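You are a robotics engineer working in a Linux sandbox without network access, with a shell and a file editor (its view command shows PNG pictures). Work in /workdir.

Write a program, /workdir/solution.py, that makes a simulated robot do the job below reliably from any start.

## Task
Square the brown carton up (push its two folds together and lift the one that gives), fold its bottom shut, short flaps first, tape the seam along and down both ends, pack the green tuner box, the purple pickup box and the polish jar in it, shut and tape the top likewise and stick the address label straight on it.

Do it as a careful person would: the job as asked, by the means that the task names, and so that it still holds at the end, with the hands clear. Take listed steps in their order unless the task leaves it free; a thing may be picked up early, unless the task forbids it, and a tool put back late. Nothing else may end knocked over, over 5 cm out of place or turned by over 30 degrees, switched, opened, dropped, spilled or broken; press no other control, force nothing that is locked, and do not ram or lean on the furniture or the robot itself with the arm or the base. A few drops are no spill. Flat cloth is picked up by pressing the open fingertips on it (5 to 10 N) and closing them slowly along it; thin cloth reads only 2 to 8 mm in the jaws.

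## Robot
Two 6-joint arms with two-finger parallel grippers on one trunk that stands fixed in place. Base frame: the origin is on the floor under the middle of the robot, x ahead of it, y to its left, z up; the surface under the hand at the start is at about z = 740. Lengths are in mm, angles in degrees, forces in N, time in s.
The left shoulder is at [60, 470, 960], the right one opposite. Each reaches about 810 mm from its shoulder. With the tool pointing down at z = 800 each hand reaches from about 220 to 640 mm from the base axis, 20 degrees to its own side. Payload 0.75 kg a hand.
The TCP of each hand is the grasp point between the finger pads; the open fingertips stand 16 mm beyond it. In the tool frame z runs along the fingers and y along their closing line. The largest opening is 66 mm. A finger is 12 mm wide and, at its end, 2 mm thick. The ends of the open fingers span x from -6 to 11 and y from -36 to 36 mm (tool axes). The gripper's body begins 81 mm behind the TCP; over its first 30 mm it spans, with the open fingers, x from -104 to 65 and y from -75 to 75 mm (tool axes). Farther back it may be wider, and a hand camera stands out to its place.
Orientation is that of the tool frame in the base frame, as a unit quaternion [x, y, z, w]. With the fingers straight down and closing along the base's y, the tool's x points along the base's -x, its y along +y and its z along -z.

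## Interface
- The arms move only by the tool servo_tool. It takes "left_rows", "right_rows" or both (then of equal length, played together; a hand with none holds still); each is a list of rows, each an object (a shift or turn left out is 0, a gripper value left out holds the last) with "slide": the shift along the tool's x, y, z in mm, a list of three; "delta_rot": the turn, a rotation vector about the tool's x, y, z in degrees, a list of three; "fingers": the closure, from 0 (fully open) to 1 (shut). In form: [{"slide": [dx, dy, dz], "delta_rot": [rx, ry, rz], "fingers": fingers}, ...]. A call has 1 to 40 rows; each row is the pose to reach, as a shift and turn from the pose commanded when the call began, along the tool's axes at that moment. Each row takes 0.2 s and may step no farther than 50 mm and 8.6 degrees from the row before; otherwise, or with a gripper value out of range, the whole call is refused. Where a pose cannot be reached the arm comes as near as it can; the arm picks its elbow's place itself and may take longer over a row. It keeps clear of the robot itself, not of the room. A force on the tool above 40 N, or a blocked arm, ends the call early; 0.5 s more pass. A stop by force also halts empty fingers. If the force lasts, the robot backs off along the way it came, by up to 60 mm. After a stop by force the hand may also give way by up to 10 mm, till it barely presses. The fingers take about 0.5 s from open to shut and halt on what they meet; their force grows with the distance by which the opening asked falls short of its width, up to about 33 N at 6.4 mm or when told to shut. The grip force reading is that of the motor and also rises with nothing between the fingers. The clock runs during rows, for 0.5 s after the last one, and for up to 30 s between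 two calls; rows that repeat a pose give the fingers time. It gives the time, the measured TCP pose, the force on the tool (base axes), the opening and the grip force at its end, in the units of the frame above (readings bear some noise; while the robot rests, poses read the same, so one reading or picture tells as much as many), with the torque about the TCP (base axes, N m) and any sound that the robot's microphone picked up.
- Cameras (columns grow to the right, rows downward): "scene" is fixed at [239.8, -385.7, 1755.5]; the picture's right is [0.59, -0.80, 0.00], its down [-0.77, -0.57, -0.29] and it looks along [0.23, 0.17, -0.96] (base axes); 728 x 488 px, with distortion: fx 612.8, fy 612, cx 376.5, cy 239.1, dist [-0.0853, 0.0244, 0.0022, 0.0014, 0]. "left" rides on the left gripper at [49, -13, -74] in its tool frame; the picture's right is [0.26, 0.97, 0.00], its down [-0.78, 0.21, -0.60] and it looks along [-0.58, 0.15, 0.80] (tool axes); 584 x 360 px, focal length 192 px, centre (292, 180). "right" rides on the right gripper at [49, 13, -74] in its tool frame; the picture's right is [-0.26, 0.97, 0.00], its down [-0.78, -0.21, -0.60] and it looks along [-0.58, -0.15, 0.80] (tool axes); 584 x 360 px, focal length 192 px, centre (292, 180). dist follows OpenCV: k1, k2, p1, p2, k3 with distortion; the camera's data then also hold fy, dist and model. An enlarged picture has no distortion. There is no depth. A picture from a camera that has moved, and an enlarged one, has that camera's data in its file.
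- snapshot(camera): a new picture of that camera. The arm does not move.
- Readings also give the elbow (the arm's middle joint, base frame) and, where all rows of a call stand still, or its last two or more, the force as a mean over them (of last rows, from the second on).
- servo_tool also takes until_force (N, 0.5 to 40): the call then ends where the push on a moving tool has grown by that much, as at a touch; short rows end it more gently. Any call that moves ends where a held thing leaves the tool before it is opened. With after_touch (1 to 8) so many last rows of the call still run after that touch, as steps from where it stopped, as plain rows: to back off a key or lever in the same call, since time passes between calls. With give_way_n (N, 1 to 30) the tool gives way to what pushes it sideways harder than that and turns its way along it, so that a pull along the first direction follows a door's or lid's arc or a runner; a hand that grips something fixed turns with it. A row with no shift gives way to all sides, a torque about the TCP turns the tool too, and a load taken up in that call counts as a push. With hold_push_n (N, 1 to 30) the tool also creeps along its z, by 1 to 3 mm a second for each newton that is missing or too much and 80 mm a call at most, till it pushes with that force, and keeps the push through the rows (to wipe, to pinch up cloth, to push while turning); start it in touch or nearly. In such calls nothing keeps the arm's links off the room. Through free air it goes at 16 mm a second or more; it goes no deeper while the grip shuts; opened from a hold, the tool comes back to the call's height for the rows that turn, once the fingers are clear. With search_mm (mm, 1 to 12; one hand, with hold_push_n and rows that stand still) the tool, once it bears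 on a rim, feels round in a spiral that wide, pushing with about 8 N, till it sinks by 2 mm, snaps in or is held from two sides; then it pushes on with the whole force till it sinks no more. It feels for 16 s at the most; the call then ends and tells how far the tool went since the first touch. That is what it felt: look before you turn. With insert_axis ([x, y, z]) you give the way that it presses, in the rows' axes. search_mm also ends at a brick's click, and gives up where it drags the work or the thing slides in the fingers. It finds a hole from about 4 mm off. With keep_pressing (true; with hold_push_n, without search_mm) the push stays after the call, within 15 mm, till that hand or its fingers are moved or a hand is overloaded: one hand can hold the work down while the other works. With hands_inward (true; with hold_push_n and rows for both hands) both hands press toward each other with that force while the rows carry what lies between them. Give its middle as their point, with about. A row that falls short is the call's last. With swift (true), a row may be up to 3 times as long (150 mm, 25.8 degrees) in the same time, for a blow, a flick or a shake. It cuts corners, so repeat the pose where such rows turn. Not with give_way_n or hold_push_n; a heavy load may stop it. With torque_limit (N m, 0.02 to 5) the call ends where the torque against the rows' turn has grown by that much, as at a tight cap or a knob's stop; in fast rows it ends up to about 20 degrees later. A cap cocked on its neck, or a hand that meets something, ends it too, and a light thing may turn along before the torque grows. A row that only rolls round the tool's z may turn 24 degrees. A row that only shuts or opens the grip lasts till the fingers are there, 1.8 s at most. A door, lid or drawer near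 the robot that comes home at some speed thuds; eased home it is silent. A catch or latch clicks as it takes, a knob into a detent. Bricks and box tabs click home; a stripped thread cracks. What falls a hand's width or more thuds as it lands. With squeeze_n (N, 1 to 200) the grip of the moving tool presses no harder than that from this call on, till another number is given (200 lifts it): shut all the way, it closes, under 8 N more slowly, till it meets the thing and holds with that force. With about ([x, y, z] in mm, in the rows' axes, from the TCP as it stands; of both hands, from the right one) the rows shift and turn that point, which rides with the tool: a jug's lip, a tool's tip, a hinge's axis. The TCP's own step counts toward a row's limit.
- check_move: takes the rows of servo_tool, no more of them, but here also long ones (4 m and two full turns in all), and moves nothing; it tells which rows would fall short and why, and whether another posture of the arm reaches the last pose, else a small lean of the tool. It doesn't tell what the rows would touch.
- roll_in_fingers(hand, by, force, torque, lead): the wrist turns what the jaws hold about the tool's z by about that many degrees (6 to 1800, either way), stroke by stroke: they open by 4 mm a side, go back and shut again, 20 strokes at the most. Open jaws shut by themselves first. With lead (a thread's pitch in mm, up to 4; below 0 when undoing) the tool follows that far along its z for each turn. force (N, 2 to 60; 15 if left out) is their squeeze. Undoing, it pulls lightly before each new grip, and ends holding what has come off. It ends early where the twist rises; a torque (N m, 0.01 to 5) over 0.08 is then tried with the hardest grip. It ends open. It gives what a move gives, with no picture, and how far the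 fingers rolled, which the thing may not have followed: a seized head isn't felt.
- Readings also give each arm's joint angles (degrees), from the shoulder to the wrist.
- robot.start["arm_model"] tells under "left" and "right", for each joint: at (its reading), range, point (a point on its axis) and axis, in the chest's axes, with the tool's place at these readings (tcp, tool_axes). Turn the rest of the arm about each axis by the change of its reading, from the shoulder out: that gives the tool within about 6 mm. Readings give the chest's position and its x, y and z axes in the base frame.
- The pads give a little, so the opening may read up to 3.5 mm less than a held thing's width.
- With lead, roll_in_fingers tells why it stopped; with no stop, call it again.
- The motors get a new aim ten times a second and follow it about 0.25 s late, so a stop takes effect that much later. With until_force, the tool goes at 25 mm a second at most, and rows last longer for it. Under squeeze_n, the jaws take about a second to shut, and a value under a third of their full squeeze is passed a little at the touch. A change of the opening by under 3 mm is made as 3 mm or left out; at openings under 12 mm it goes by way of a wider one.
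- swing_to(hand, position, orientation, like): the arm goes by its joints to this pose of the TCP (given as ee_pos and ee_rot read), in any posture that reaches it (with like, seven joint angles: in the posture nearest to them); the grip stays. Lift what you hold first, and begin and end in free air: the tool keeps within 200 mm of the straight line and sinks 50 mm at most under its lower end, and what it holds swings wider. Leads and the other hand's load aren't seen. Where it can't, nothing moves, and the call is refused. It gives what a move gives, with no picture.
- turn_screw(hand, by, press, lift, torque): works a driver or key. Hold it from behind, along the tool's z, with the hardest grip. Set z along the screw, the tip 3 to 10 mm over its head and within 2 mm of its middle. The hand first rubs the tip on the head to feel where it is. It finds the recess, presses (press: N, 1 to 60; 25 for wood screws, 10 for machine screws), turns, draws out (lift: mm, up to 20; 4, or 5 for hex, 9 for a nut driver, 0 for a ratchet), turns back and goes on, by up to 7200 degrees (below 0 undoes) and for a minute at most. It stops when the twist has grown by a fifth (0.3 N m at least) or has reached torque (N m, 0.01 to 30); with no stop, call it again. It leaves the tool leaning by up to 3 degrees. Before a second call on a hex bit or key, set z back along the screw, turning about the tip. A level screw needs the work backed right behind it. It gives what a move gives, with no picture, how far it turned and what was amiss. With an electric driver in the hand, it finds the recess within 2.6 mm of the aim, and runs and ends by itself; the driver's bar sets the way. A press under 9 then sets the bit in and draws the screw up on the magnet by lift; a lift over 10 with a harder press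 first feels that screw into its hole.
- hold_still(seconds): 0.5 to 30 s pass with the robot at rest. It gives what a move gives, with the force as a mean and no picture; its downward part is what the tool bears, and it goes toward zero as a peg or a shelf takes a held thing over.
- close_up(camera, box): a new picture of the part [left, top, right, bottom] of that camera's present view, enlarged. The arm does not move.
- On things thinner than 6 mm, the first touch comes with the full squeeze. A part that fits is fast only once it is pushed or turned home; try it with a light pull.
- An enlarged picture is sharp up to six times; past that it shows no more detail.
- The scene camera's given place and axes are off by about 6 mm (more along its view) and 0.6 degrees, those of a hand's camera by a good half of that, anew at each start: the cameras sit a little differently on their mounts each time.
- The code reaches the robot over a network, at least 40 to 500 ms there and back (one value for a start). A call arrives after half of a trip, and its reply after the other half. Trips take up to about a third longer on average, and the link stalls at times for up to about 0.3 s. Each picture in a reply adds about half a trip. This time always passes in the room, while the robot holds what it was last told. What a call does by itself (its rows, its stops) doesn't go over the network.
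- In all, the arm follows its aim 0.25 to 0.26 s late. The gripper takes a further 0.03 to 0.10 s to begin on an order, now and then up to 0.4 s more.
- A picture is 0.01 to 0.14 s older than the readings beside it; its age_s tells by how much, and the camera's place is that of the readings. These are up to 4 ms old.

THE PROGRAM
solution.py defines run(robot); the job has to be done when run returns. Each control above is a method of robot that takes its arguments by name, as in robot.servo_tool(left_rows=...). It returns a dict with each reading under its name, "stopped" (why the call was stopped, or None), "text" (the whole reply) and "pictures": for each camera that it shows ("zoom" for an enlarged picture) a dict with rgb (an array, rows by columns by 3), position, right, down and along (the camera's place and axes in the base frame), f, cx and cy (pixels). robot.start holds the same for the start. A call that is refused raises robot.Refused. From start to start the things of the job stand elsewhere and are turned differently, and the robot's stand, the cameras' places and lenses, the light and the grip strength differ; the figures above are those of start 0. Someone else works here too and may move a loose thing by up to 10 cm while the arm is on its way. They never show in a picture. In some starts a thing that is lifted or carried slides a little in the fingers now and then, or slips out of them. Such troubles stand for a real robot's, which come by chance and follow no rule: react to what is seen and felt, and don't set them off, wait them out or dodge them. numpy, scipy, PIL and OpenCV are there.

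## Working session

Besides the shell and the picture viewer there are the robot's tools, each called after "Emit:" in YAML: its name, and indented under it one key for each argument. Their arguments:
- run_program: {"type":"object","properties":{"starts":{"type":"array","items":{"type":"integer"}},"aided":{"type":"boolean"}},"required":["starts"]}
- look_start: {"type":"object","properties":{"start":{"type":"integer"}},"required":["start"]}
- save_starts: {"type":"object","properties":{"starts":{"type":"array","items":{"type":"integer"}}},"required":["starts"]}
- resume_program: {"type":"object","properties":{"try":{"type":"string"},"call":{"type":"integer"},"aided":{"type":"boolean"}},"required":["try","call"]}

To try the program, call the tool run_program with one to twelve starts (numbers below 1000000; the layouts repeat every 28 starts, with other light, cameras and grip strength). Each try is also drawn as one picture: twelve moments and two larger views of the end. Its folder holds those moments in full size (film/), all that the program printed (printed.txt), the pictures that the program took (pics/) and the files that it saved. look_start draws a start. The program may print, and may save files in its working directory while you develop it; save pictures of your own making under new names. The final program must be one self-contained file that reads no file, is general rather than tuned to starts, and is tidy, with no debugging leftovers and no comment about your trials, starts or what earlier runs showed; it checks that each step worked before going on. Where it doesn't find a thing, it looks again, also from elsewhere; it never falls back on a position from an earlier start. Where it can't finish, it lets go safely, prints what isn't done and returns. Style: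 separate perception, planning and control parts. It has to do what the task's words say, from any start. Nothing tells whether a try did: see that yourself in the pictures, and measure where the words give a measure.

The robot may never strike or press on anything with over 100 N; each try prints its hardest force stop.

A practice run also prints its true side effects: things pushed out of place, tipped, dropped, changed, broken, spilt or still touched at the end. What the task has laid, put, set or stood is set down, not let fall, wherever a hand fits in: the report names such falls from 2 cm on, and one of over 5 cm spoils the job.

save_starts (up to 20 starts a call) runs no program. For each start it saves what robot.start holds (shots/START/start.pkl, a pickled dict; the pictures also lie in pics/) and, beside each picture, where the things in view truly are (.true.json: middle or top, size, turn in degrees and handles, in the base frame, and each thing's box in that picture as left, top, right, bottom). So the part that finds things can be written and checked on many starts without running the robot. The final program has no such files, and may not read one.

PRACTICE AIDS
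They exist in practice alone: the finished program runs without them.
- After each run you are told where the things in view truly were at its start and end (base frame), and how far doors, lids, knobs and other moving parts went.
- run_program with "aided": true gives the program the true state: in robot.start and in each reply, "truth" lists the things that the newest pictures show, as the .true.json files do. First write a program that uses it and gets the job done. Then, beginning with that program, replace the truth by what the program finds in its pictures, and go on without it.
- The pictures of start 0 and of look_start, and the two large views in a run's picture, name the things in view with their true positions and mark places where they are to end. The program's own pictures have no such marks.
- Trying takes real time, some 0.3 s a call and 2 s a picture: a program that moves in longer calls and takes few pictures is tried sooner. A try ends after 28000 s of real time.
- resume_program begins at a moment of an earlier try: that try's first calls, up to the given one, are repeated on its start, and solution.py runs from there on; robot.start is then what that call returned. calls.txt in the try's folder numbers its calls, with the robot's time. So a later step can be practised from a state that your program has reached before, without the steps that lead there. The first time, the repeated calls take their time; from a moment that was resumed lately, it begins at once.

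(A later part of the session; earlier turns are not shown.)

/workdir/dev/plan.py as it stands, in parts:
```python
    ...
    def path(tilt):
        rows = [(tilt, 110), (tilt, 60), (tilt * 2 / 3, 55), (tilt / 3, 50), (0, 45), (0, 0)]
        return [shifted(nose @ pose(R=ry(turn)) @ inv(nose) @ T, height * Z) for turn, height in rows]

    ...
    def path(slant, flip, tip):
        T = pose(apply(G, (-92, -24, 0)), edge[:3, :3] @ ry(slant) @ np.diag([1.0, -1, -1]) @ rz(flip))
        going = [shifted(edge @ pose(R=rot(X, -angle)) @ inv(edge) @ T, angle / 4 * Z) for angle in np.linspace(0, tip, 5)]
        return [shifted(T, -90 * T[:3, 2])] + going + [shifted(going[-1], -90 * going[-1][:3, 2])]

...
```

```bash
cd /workdir && cmp solution.py final_115.py && echo same && ls runs | grep '^116' && sed -n 1,60p dev/verify.py && cat dev/jar.py
```

```text
same
116_start413
116_start414
116_start415
116_start416
116_start417
116_start418
116_start419
116_start420
116_start421
116_start422
116_start423
116_start424
import sys,glob,json,os,re,numpy as np,cv2
def load(f):
    j=json.load(open(f[:-4]+'.json')); j['f_']=f; j['cam']=os.path.basename(f)[4:-4]; return j
def az(j): return np.degrees(np.arctan2(j['along'][1],j['along'][0]))
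def crop(j,P,half,size=250,tag=''):
    im=cv2.imread(j['f_']); d=np.array(P,float)-j['position']; z=d@j['along']; u=j['cx']+j['f']*(d@j['right'])/z; v=j['cy']+j['f']*(d@j['down'])/z
    h=half*j['f']/z; M=np.array([[size/2/h,0,size/2-u*size/2/h],[0,size/2/h,size/2-v*size/2/h]])
    o=cv2.warpAffine(im,M,(size,size),flags=cv2.INTER_CUBIC)
    if j['down'][2]>0 : o=o[::-1,::-1]
    o=np.ascontiguousarray(np.clip(255*(o/max(np.percentile(o,98),60))**0.9,0,255).astype(np.uint8)); cv2.putText(o,tag+os.path.basename(j['f_'])[:5],(3,14),0,0.45,(0,255,255),1); return o
def centre(j,z):
    im=cv2.imread(j['f_']).astype(float)+6; return im
rows=[]
for d in sys.argv[1:]:
    J=[load(f) for f in sorted(glob.glob('/workdir/runs/'+d+'/pics/*.png'))]
    T=[J[i:i+3] for i in range(len(J)-2) if [x['cam'] for x in J[i:i+3]]==['left','right','scene']]
    # tape checks: right camera looks along the seam from the far right, from low
    chk=[t for t in T if t[1]['position'][1]<-480 and -62<az(t[0])<-15 and t[0]['position'][1]>70 and t[0]['position'][0]<300 and t[0]['position'][2]<1200]
    print(d,[os.path.basename(t[0]['f_'])[:3] for t in chk])
    a,b=chk[0],chk[-1]; P=(440,-200,830)
    n=lambda t:int(os.path.basename(t[0]['f_'])[:3])
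    mid=[t for t in T if n(a)<n(t)<n(b)]
    def yellow(j):
        im=cv2.imread(j['f_']).astype(float)+6; d_=np.array((430,-200,790.))-j['position']; z=d_@j['along']
        if z<100: return 0
        c=crop(j,(430,-200,780),90,80).astype(float)+6; B,G,R=c[...,0],c[...,1],c[...,2]
        return min(((G/B>2.6)&(R/G<1.35)&(G>60)).sum(),((G/R>1.3)&(G>30)).sum(),((B/G>1.25)&(R/G>1.1)&(B>30)).sum())
    ins=max((j for j in J if n(a)<int(os.path.basename(j['f_'])[:3])<n(b) and j['cam']!='scene'),key=yellow)
    rows.append(np.hstack([crop(a[0],(440,-200,880),200,tag=d[-3:]+' '),crop(a[1],(440,-200,880),200),crop(ins,(430,-200,790),170),crop(b[0],P,200),crop(b[1],P,200),crop(T[-1][0],P,200),crop(T[-1][2],P,200)]))
cv2.imwrite('/workdir/tmp/m.jpg',np.vstack(rows),[1,90])
import sys
args=sys.argv[1:]; sys.argv=['x']; exec(open('/workdir/dev/verify.py').read().split('rows=[]')[0])
ims=[]
for d in args:
    J=[load(f) for f in sorted(glob.glob('/workdir/runs/'+d+'/pics/*.png'))]
    N=int(os.path.basename(J[-1]['f_'])[:3])
    def score(j):
        c=cv2.imread(j['f_']).astype(float)+6; B,G,R=c[...,0],c[...,1],c[...,2]
        return min(((G/B>2.6)&(R/G<1.35)&(G>50)).sum(),4*((G/R>1.3)&(G>25)).sum(),((B/G>1.25)&(R/G>1.1)&(B>25)).sum())
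    C=[j for j in J if j['cam']=='right' and int(os.path.basename(j['f_'])[:3])>N-215 and j['position'][0]>300 and -380<j['position'][1]<-60 and j['along'][2]<-0.55]
    j=max(C,key=score); im=cv2.resize(cv2.imread(j['f_']),(350,216),interpolation=cv2.INTER_AREA); im=np.ascontiguousarray((255*(im/255.)**0.7).astype(np.uint8))
    cv2.putText(im,d[-3:]+' '+os.path.basename(j['f_'])[:3],(3,210),0,0.5,(0,255,255),1); ims.append(im)
ims+=[0*ims[0]]*(-len(ims)%5)
cv2.imwrite('/workdir/tmp/m.jpg',np.vstack([np.hstack(ims[i:i+5]) for i in range(0,len(ims),5)]))
```

```bash
cd /workdir && python3 dev/verify.py 116_start41{3,4,5,6} && cp tmp/m.jpg tmp/v116a.jpg && python3 dev/verify.py 116_start41{7,8,9} 116_start420 && cp tmp/m.jpg tmp/v116b.jpg && python3 dev/verify.py 116_start42{1,2,3,4} && cp tmp/m.jpg tmp/v116c.jpg && python3 dev/jar.py 116_start4{13..24} && cp tmp/m.jpg tmp/j116.jpg; cat runs/116_start420/printed.txt | tail -30; grep -n -i 'stop\|force' runs/116_start420/calls.txt | head -20
```

```text
116_start413 ['314', '570']
116_start414 ['341', '593']
116_start415 ['316', '583']
116_start416 ['313', '567']
116_start417 ['312', '579']
116_start418 ['353', '617']
116_start419 ['323', '584']
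116_start420 ['317', '614']
116_start421 ['329', '586']
116_start422 ['320', '587']
116_start423 ['331', '602']
116_start424 ['315', '571']
The carton is packed, taped and labelled.
```

View /workdir/tmp/v116a.jpg

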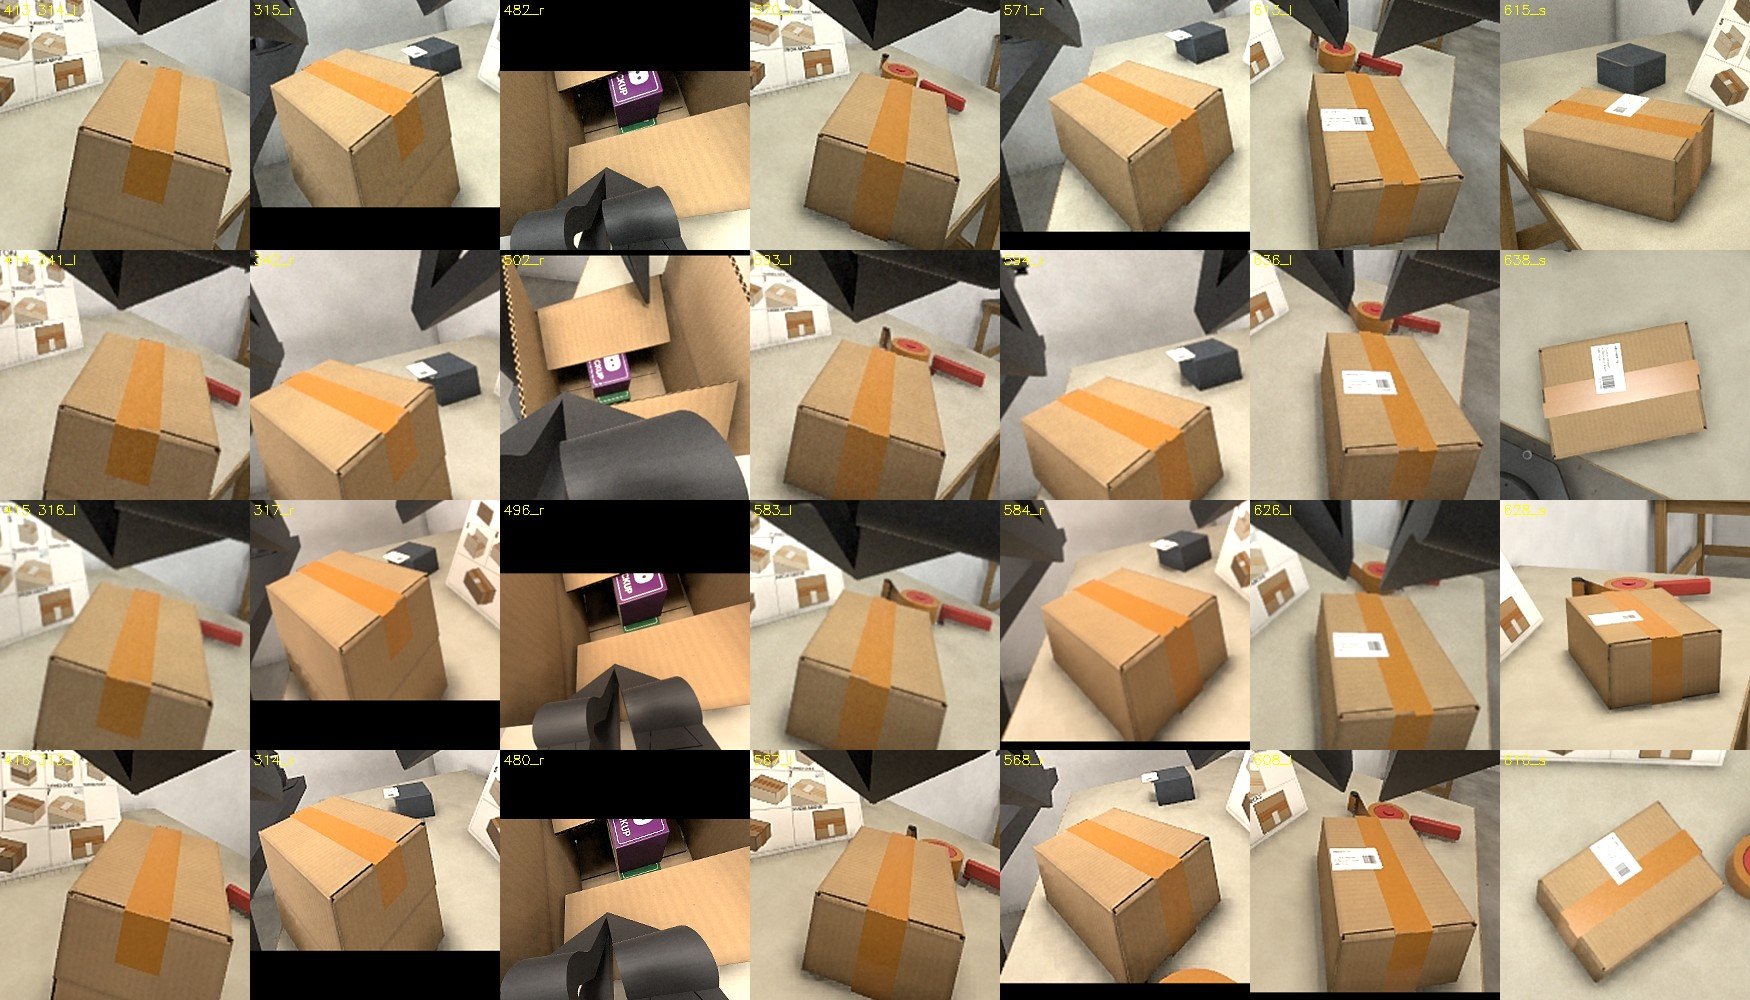

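View /workdir/tmp/v116b.jpg

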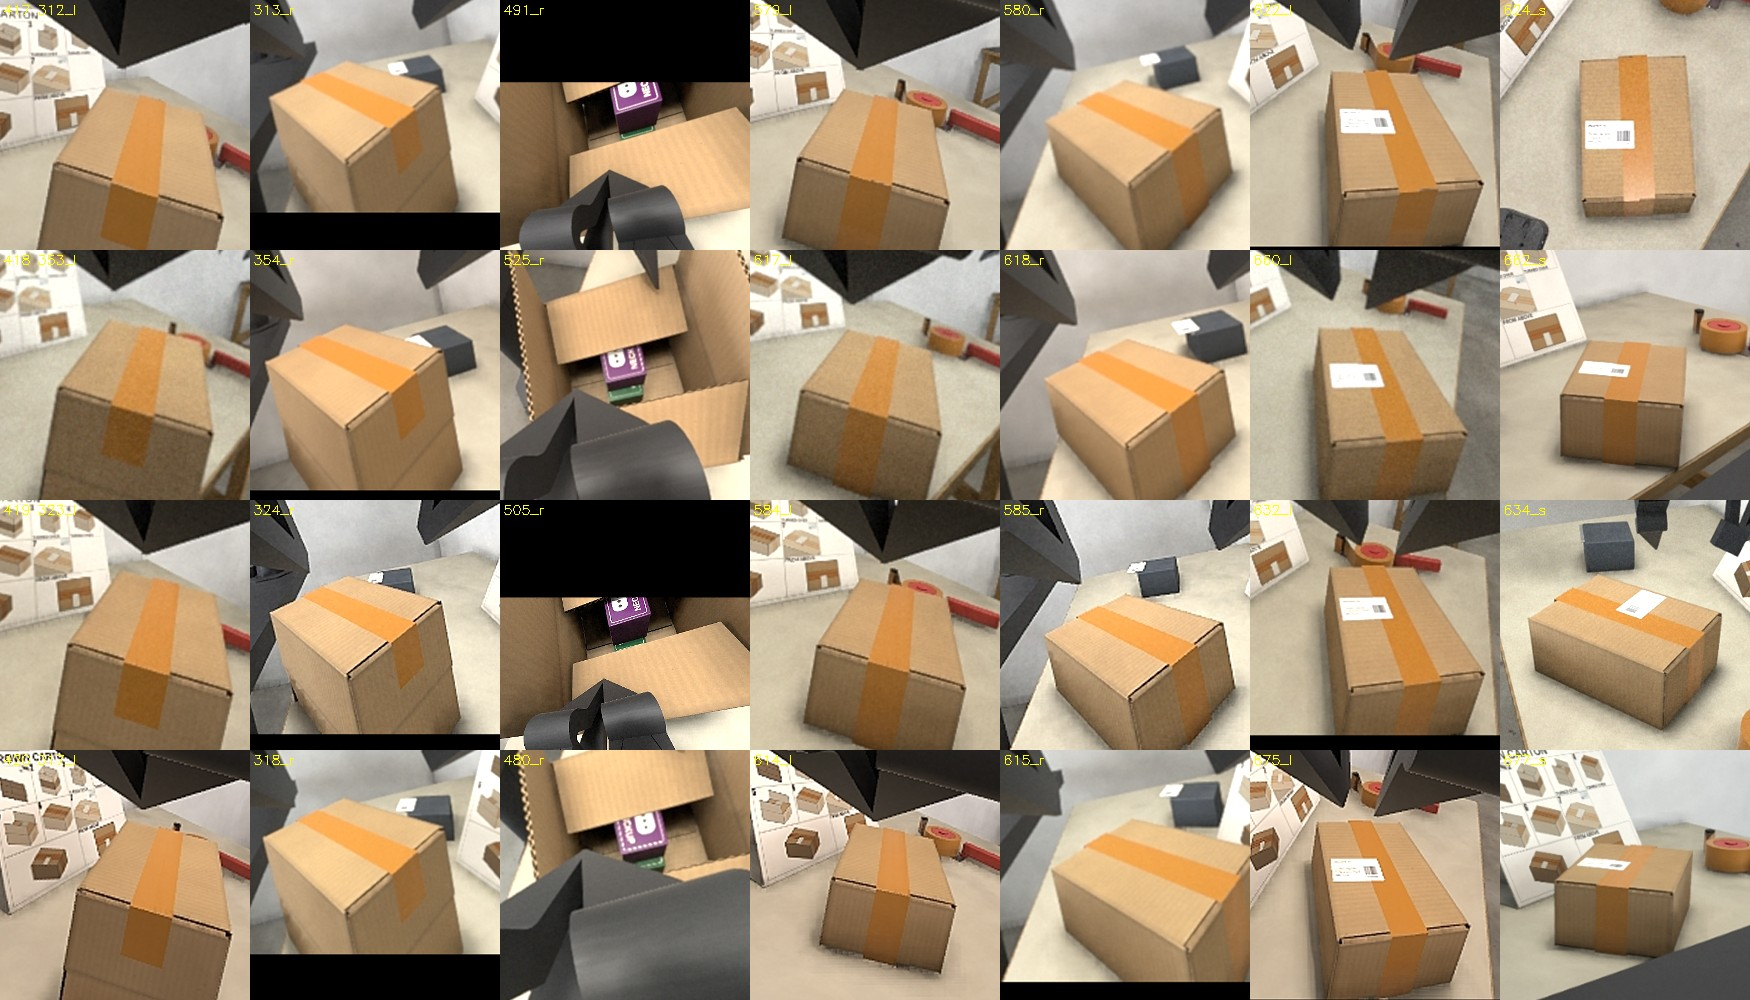

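View /workdir/tmp/v116c.jpg

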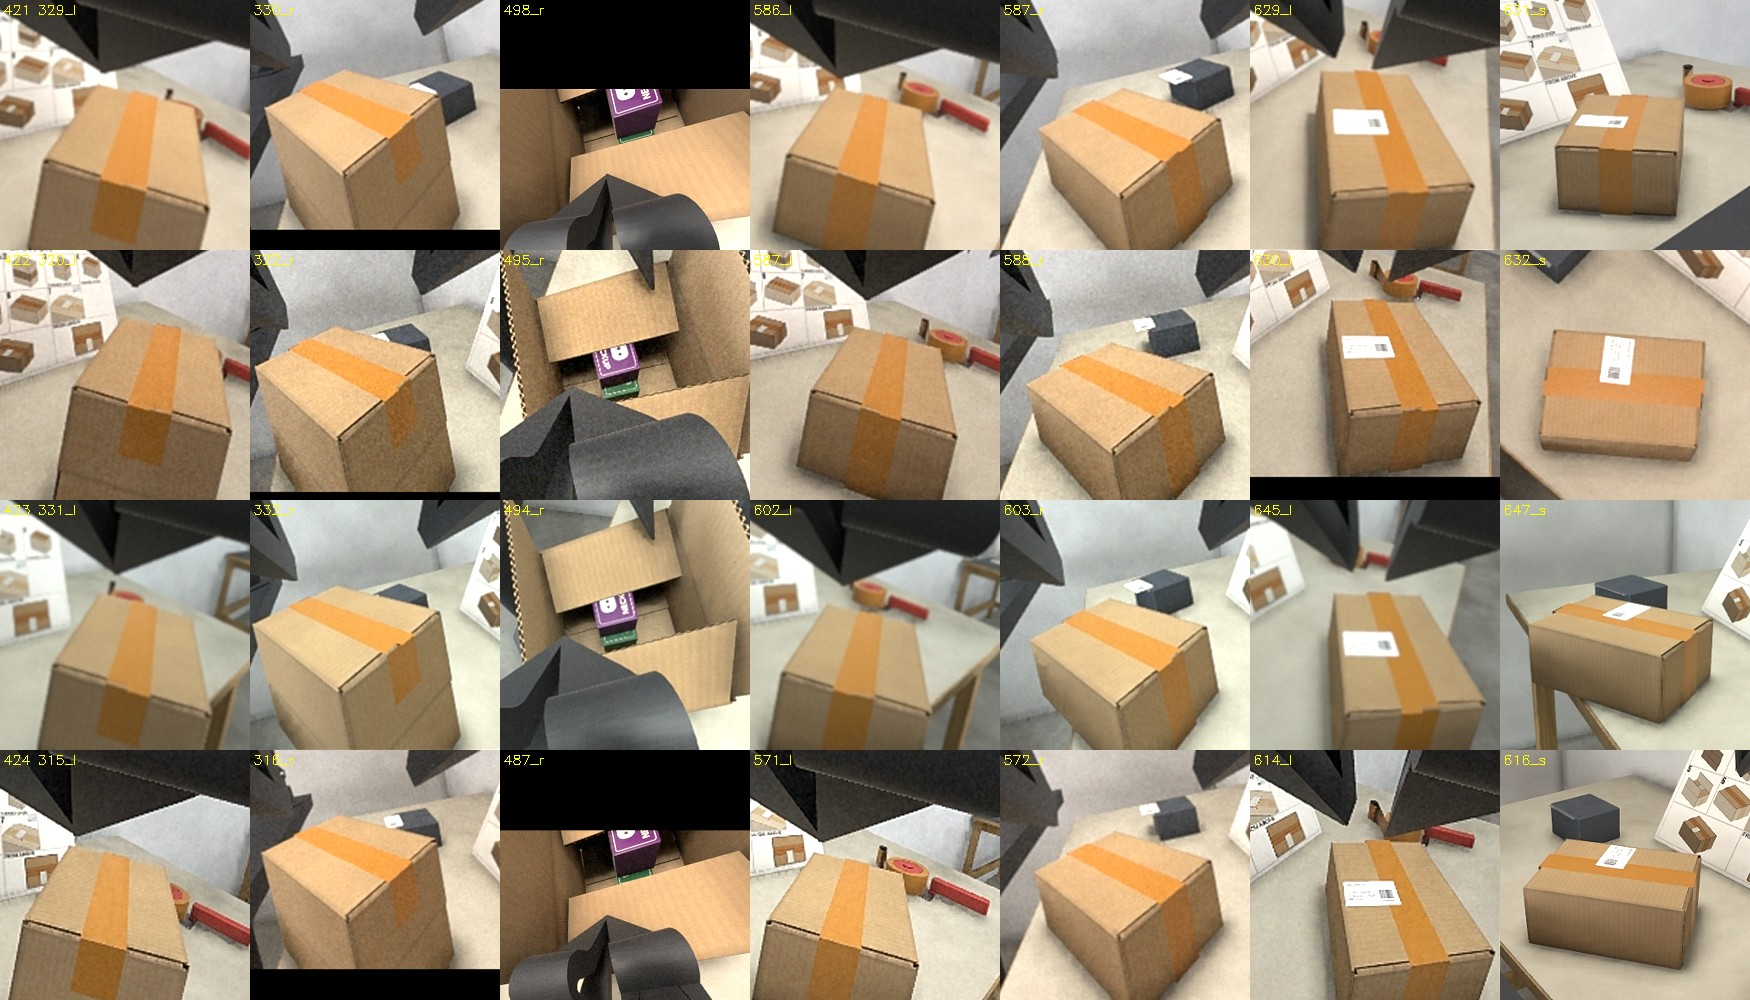

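View /workdir/tmp/j116.jpg

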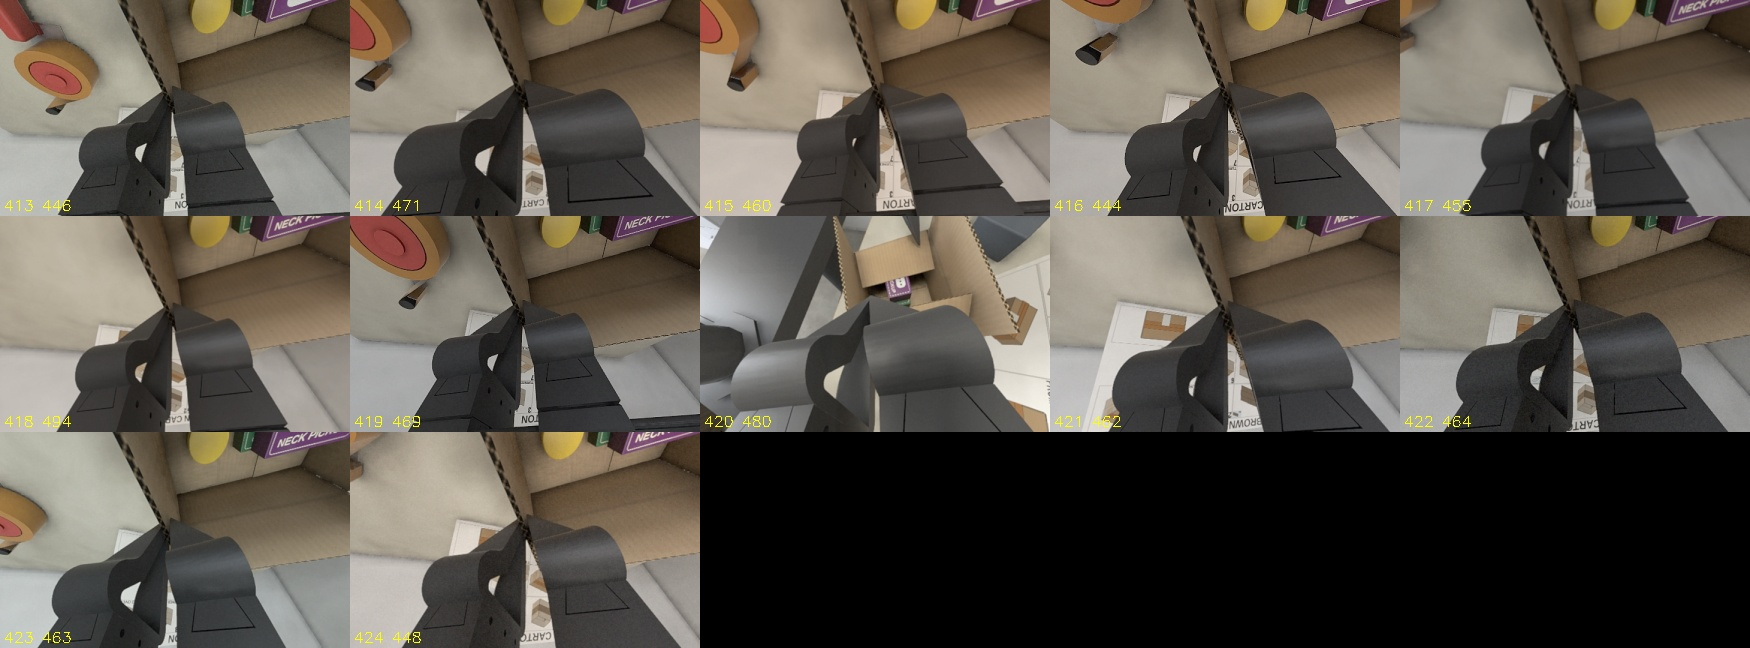

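```bash
cd /workdir && ls runs/116_start420 | head; head -5 runs/116_start420/calls.txt; wc -l runs/116_start420/calls.txt runs/116_start419/calls.txt; grep -il 'force' runs/116_start420/* 2>/dev/null
```

```text
calls.txt
film
film.png
pics
printed.txt
solution.py
1 2.9 s servo_tool
2 4.1 s swing_to
3 7.9 s servo_tool
4 9.1 s swing_to
5 9.4 s snapshot
  642 runs/116_start420/calls.txt
  599 runs/116_start419/calls.txt
 1241 total
runs/116_start420/solution.py
```

```bash
cd /workdir && python3 - <<'E'
import glob,cv2,numpy as np,os
F=sorted(glob.glob('runs/116_start420/pics/*.png'))
def sheet(sel,name,n=7):
    ims=[]
    for f in sel:
        im=cv2.resize(cv2.imread(f),(250,160),interpolation=cv2.INTER_AREA); im=np.ascontiguousarray((255*(im/255.)**0.75).astype(np.uint8))
        cv2.putText(im,os.path.basename(f)[:5],(3,14),0,0.5,(0,255,255),1); ims.append(im)
    ims+=[0*ims[0]]*(-len(ims)%n)
    cv2.imwrite(name,np.vstack([np.hstack(ims[i:i+n]) for i in range(0,len(ims),n)]))
num=lambda f:int(os.path.basename(f)[:3])
sheet([f for f in F if 436<=num(f)<=456],'tmp/a420.jpg')
sheet([f for f in F if 480<=num(f)<=620 and ('scene' in f or num(f)%3==0)][:56],'tmp/b420.jpg')
E
```

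```text
(no output)
```

View /workdir/tmp/a420.jpg

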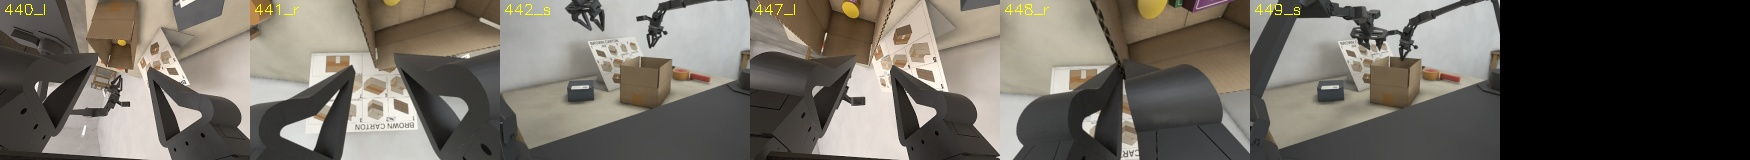

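View /workdir/tmp/b420.jpg

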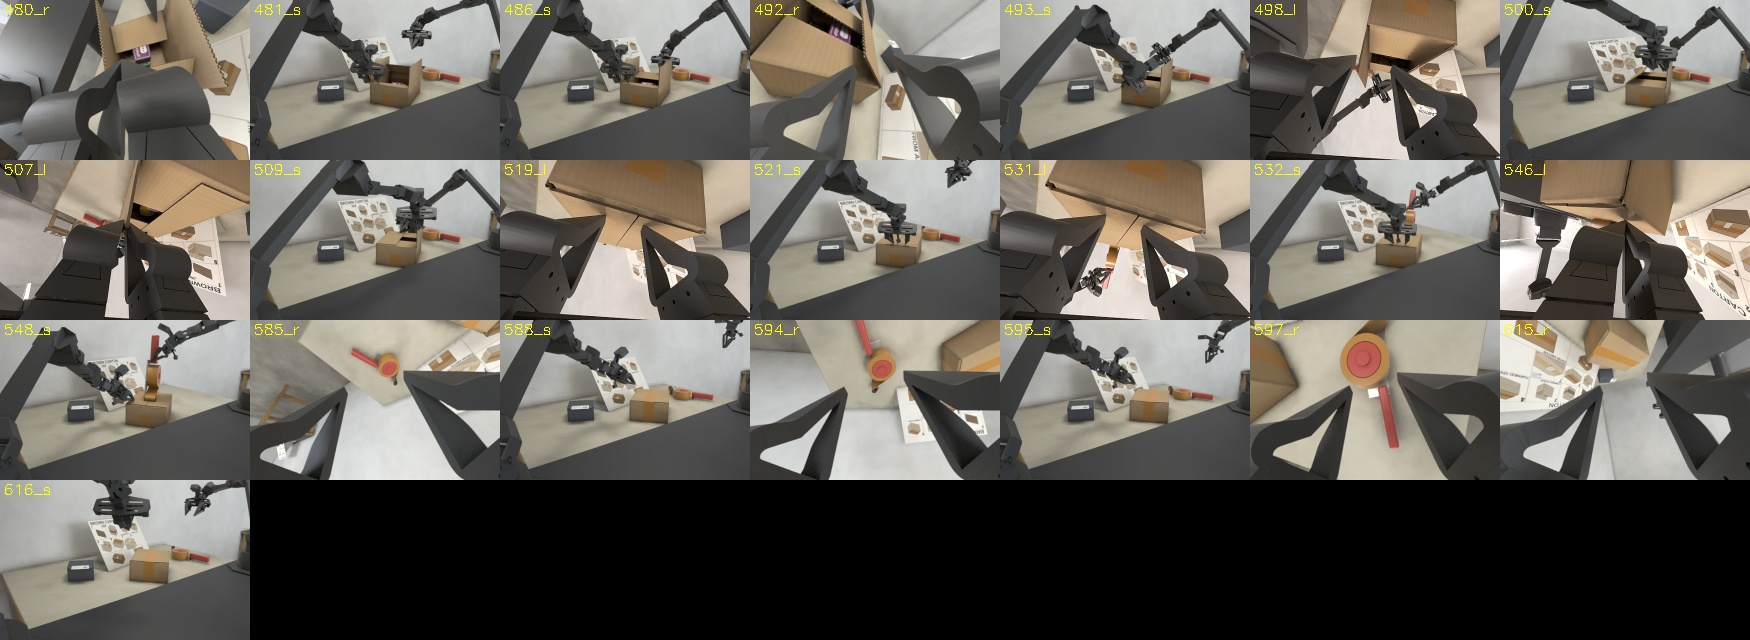

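View /workdir/runs/116_start420/film.png

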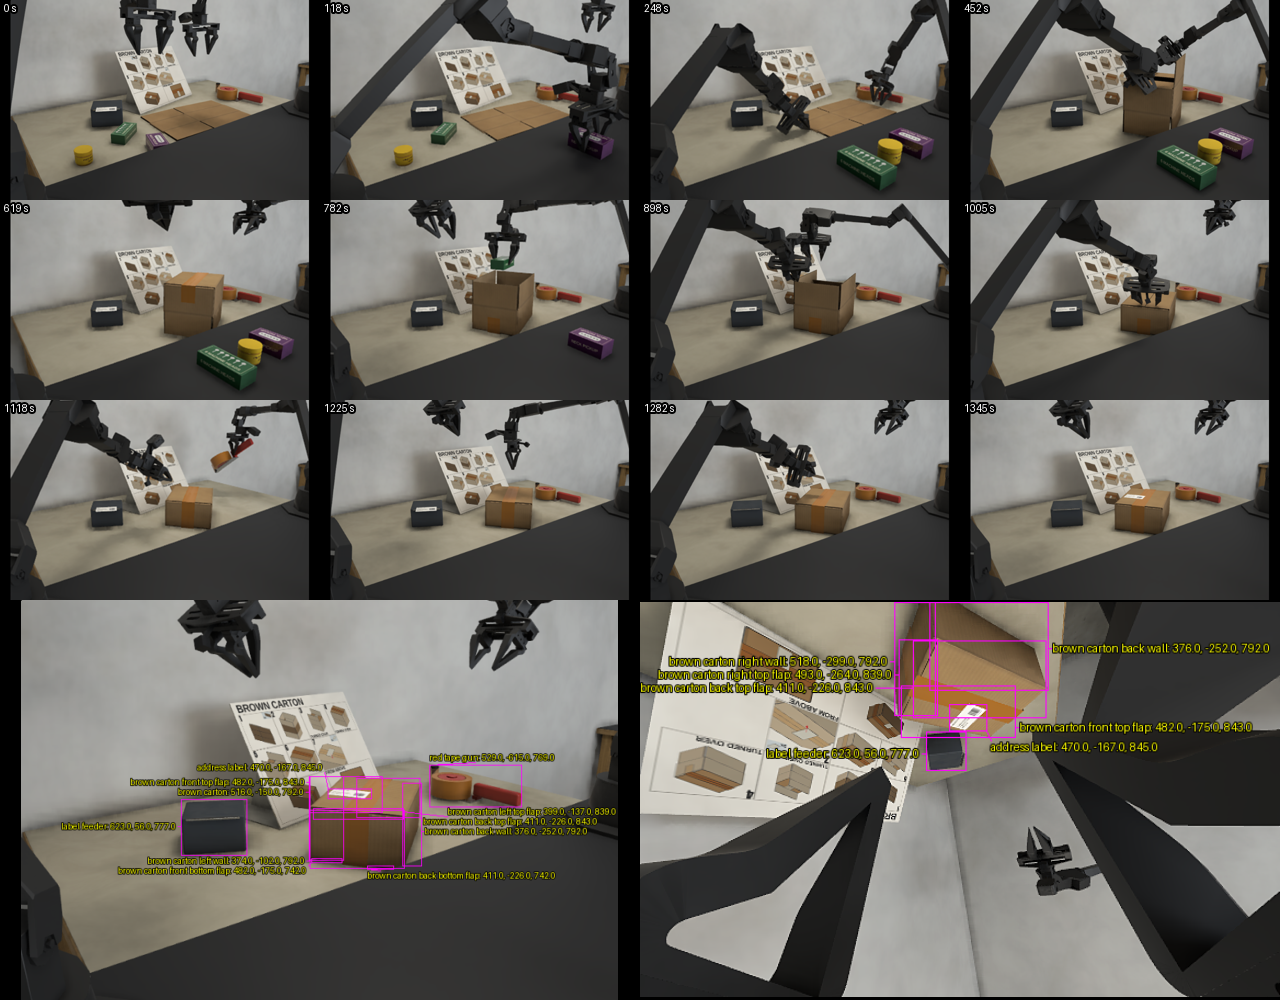

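Emit:
run_program:
  starts: [425,426,427,428,429,430,431,432,433,434,435,436]

```text
start 425: the program ran to its end; ended at 313 s after 142 calls; force stops 0; side effects: parts carton is still touched; pc pickup is still touched; pc tuners is still touched; pc polish is still touched; picture: runs/117_start425/film.png
truly, at the start (base frame, mm): green tuner box middle [544.0, 180.0, 757.0], turned -90.0 degrees; brown carton inside top [447.0, -73.0, 828.0], turned -85.0 degrees; purple pickup box middle [436.0, 155.0, 759.0], turned -22.0 degrees; polish jar middle [483.0, 323.0, 761.0], turned -119.0 degrees; address label middle [605.0, 245.0, 815.0], turned -111.0 degrees; brown carton left bottom flap middle [399.0, -42.0, 749.0], turned to 0.0 degrees (shut 90.0, open 0.0); brown carton front bottom flap middle [398.0, -77.0, 742.0], turned to 0.0 degrees (shut 90.0, open 0.0); brown carton left wall middle [488.0, -35.0, 749.0], turned to 2.0 degrees (shut 90.0, open 0.0); brown carton back bottom flap middle [412.0, -247.0, 752.0], turned to 0.0 degrees (shut 90.0, open 0.0); brown carton right bottom flap middle [418.0, -281.0, 745.0], turned to -0.0 degrees (shut 90.0, open 0.0); brown carton back wall middle [505.0, -239.0, 752.0], turned to 178.0 degrees (shut 90.0, open 0.0); brown carton left top flap middle [578.0, -27.0, 749.0], turned to 0.0 degrees (shut 90.0, open 0.0); brown carton front top flap middle [585.0, -62.0, 742.0], turned to 0.0 degrees (shut 90.0, open 0.0); brown carton right wall middle [508.0, -274.0, 745.0], turned to 2.0 degrees (shut 90.0, open 0.0); brown carton back top flap middle [599.0, -231.0, 752.0], turned to 0.0 degrees (shut 90.0, open 0.0); brown carton right top flap middle [598.0, -267.0, 745.0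], turned to -0.0 degrees (shut 90.0, open 0.0)
truly, at the end (base frame, mm): brown carton middle [232.0, -275.0, 854.0], turned -61.0 degrees; green tuner box middle [5.0, 84.0, 850.0], turned 179.0 degrees; brown carton inside top [298.0, -232.0, 912.0], turned -61.0 degrees; purple pickup box middle [4.0, -82.0, 852.0], turned -1.0 degrees; polish jar middle [7.0, -1.0, 854.0], turned -124.0 degrees; address label middle [605.0, 245.0, 815.0], turned -111.0 degrees; brown carton left bottom flap middle [236.0, -140.0, 947.0], turned to 0.0 degrees (shut 90.0, open 0.0); brown carton back bottom flap middle [376.0, -216.0, 977.0], turned to -1.3 degrees (shut 90.0, open 0.0); brown carton right bottom flap middle [355.0, -352.0, 969.0], turned to -0.6 degrees (shut 90.0, open 0.0); brown carton front bottom flap middle [215.0, -275.0, 946.0], turned to 1.2 degrees (shut 90.0, open 0.0); brown carton left wall middle [253.0, -140.0, 858.0], turned to 79.5 degrees (shut 90.0, open 0.0); brown carton back wall middle [393.0, -216.0, 885.0], turned to 100.5 degrees (shut 90.0, open 0.0)
truly, parts that move: brown carton left bottom flap turns from 90 (shut) to 0 (open) degrees: 0 at the start, 0 to 0 on the way, 0 at the end; brown carton front bottom flap turns from 90 (shut) to 0 (open) degrees: 0 at the start, 0 to 3.3 on the way, 1.2 at the end; brown carton left wall turns from 90 (shut) to 0 (open) degrees: 2 at the start, 2 to 135 on the way, 79.5 at the end; brown carton back bottom flap turns from 90 (shut) to 0 (open) degrees: 0 at the start, -1.4 to 0 on the way, -1.3 at the end; brown carton right bottom flap turns from 90 (shut) to 0 (open) degrees: -0 at the start, -3.9 to -0 on the way, -0.6 at the end; brown carton back wall turns from 90 (shut) to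 0 (open) degrees: 178 at the start, 45 to 178 on the way, 100.5 at the end; brown carton left top flap turns from 90 (shut) to 0 (open) degrees: 0 at the start, 0 to 0.1 on the way, 0.1 at the end; brown carton front top flap turns from 90 (shut) to 0 (open) degrees: 0 at the start, 0 to 0.2 on the way, 0.2 at the end
Not done: standing it up, folding its bottom shut, taping its bottom, turning it over, packing, folding its top shut, taping its top, sticking the label on (the carton is not to be seen)

start 426: the program ran to its end; ended at 1359 s after 574 calls; force stops 0; side effects: none; picture: runs/117_start426/film.png
truly, at the start (base frame, mm): brown carton middle [483.0, -187.0, 742.0], turned -107.0 degrees; green tuner box middle [362.0, 56.0, 757.0], turned -145.0 degrees; brown carton inside top [440.0, -174.0, 828.0], turned -107.0 degrees; purple pickup box middle [480.0, 245.0, 759.0], turned -129.0 degrees; polish jar middle [350.0, 220.0, 761.0], turned -36.0 degrees; address label middle [542.0, 64.0, 815.0], turned -85.0 degrees; brown carton left bottom flap middle [406.0, -127.0, 749.0], turned to 0.0 degrees (shut 90.0, open 0.0); brown carton front bottom flap middle [393.0, -160.0, 742.0], turned to 0.0 degrees (shut 90.0, open 0.0); brown carton left wall middle [493.0, -153.0, 749.0], turned to 2.0 degrees (shut 90.0, open 0.0); brown carton back bottom flap middle [344.0, -323.0, 752.0], turned to 0.0 degrees (shut 90.0, open 0.0); brown carton back wall middle [434.0, -350.0, 752.0], turned to 178.0 degrees (shut 90.0, open 0.0); brown carton left top flap middle [579.0, -179.0, 749.0], turned to 0.0 degrees (shut 90.0, open 0.0); brown carton front top flap middle [573.0, -214.0, 742.0], turned to 0.0 degrees (shut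 90.0, open 0.0); brown carton right bottom flap middle [338.0, -358.0, 745.0], turned to -0.0 degrees (shut 90.0, open 0.0); brown carton back top flap middle [524.0, -376.0, 752.0], turned to 0.0 degrees (shut 90.0, open 0.0); label feeder middle [602.0, 68.0, 777.0], turned -85.0 degrees
truly, at the end (base frame, mm): brown carton middle [507.0, -160.0, 792.0], turned -55.0 degrees; address label middle [459.0, -175.0, 845.0], turned -147.0 degrees; brown carton left top flap middle [389.0, -145.0, 839.0], turned to 90.0 degrees (shut 90.0, open 0.0); brown carton left wall middle [364.0, -110.0, 792.0], turned to 90.9 degrees (shut 90.0, open 0.0); brown carton right top flap middle [481.0, -273.0, 839.0], turned to 90.0 degrees (shut 90.0, open 0.0); brown carton back top flap middle [398.0, -233.0, 843.0], turned to 90.0 degrees (shut 90.0, open 0.0); brown carton front top flap middle [471.0, -185.0, 843.0], turned to 90.3 degrees (shut 90.0, open 0.0); brown carton right wall middle [505.0, -309.0, 792.0], turned to 90.9 degrees (shut 90.0, open 0.0); label feeder middle [602.0, 68.0, 777.0], turned -85.0 degrees; brown carton back wall middle [363.0, -258.0, 792.0], turned to 89.1 degrees (shut 90.0, open 0.0); red tape gun middle [569.0, -558.0, 769.0], turned 11.0 degrees; brown carton back bottom flap middle [398.0, -233.0, 742.0], turned to 90.0 degrees (shut 90.0, open 0.0); brown carton front bottom flap middle [471.0, -185.0, 742.0], turned to 90.0 degrees (shut 90.0, open 0.0)
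truly, parts that move: brown carton left bottom flap turns from 90 (shut) to 0 (open) degrees: 0 at the start, -0.1 to 112.9 on the way, 89.7 at the end; brown carton front bottom flap turns from 90 (shut) to 0 (open) degrees: 0 at the start, -0.4 to 90.3 on the way, 90 at the end; brown carton left wall turns from 90 (shut) to 0 (open) degrees: 2 at the start, 2 to 135 on the way, 90.9 at the end; brown carton back bottom flap turns from 90 (shut) to 0 (open) degrees: 0 at the start, -1.2 to 90.3 on the way, 90 at the end; brown carton back wall turns from 90 (shut) to 0 (open) degrees: 178 at the start, 45 to 178 on the way, 89.1 at the end; brown carton left top flap turns from 90 (shut) to 0 (open) degrees: 0 at the start, 0 to 102.5 on the way, 90 at the end; brown carton front top flap turns from 90 (shut) to 0 (open) degrees: 0 at the start, -1.5 to 90.3 on the way, 90.3 at the end; brown carton right bottom flap turns from 90 (shut) to 0 (open) degrees: -0 at the start, -1.1 to 105.4 on the way, 89.7 at the end
The carton is packed, taped and labelled.

start 427: the program ran to its end; ended at 1144 s after 586 calls; force stops 0; side effects: none; picture: runs/117_start427/film.png
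truly, at the start (base frame, mm): brown carton middle [453.0, -127.0, 742.0], turned -102.0 degrees; green tuner box middle [477.0, 205.0, 757.0], turned -22.0 degrees; brown carton inside top [410.0, -117.0, 828.0], turned -102.0 degrees; purple pickup box middle [381.0, 73.0, 759.0], turned 147.0 degrees; polish jar middle [502.0, 91.0, 761.0], turned -152.0 degrees; address label middle [616.0, 142.0, 815.0], turned -114.0 degrees; brown carton front bottom flap middle [362.0, -107.0, 742.0], turned to 0.0 degrees (shut 90.0, open 0.0); brown carton left bottom flap middle [373.0, -73.0, 749.0], turned to 0.0 degrees (shut 90.0, open 0.0); brown carton back bottom flap middle [326.0, -273.0, 752.0], turned to 0.0 degrees (shut 90.0, open 0.0); brown carton left wall middle [461.0, -92.0, 749.0], turned to 2.0 degrees (shut 90.0, open 0.0); brown carton right bottom flap middle [322.0, -308.0, 745.0], turned to -0.0 degrees (shut 90.0, open 0.0); brown carton back wall middle [418.0, -293.0, 752.0], turned to 178.0 degrees (shut 90.0, open 0.0); brown carton left top flap middle [549.0, -111.0, 749.0], turned to 0.0 degrees (shut 90.0, open 0.0); brown carton front top flap middle [545.0, -146.0, 742.0], turned to 0.0 degrees (shut 90.0, open 0.0); brown carton back top flap middle [509.0, -312.0, 752.0], turned to 0.0 degrees (shut 90.0, open 0.0); label feeder middle [670.0, 118.0, 777.0], turned -114.0 degrees
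truly, at the end (base frame, mm): brown carton middle [506.0, -166.0, 792.0], turned -55.0 degrees; address label middle [464.0, -181.0, 845.0], turned -148.0 degrees; brown carton left top flap middle [390.0, -152.0, 839.0], turned to 90.0 degrees (shut 90.0, open 0.0); brown carton right top flap middle [481.0, -280.0, 839.0], turned to 90.0 degrees (shut 90.0, open 0.0); brown carton left wall middle [365.0, -117.0, 792.0], turned to 89.9 degrees (shut 90.0, open 0.0); brown carton back top flap middle [400.0, -241.0, 843.0], turned to 90.0 degrees (shut 90.0, open 0.0); brown carton front top flap middle [471.0, -191.0, 843.0], turned to 90.2 degrees (shut 90.0, open 0.0); brown carton right wall middle [505.0, -316.0, 792.0], turned to 89.9 degrees (shut 90.0, open 0.0); red tape gun middle [555.0, -536.0, 769.0], turned 17.0 degrees; brown carton back wall middle [364.0, -266.0, 792.0], turned to 90.1 degrees (shut 90.0, open 0.0); label feeder middle [670.0, 118.0, 777.0], turned -114.0 degrees; brown carton back bottom flap middle [400.0, -241.0, 742.0], turned to 90.0 degrees (shut 90.0, open 0.0); brown carton front bottom flap middle [471.0, -191.0, 742.0], turned to 90.0 degrees (shut 90.0, open 0.0)
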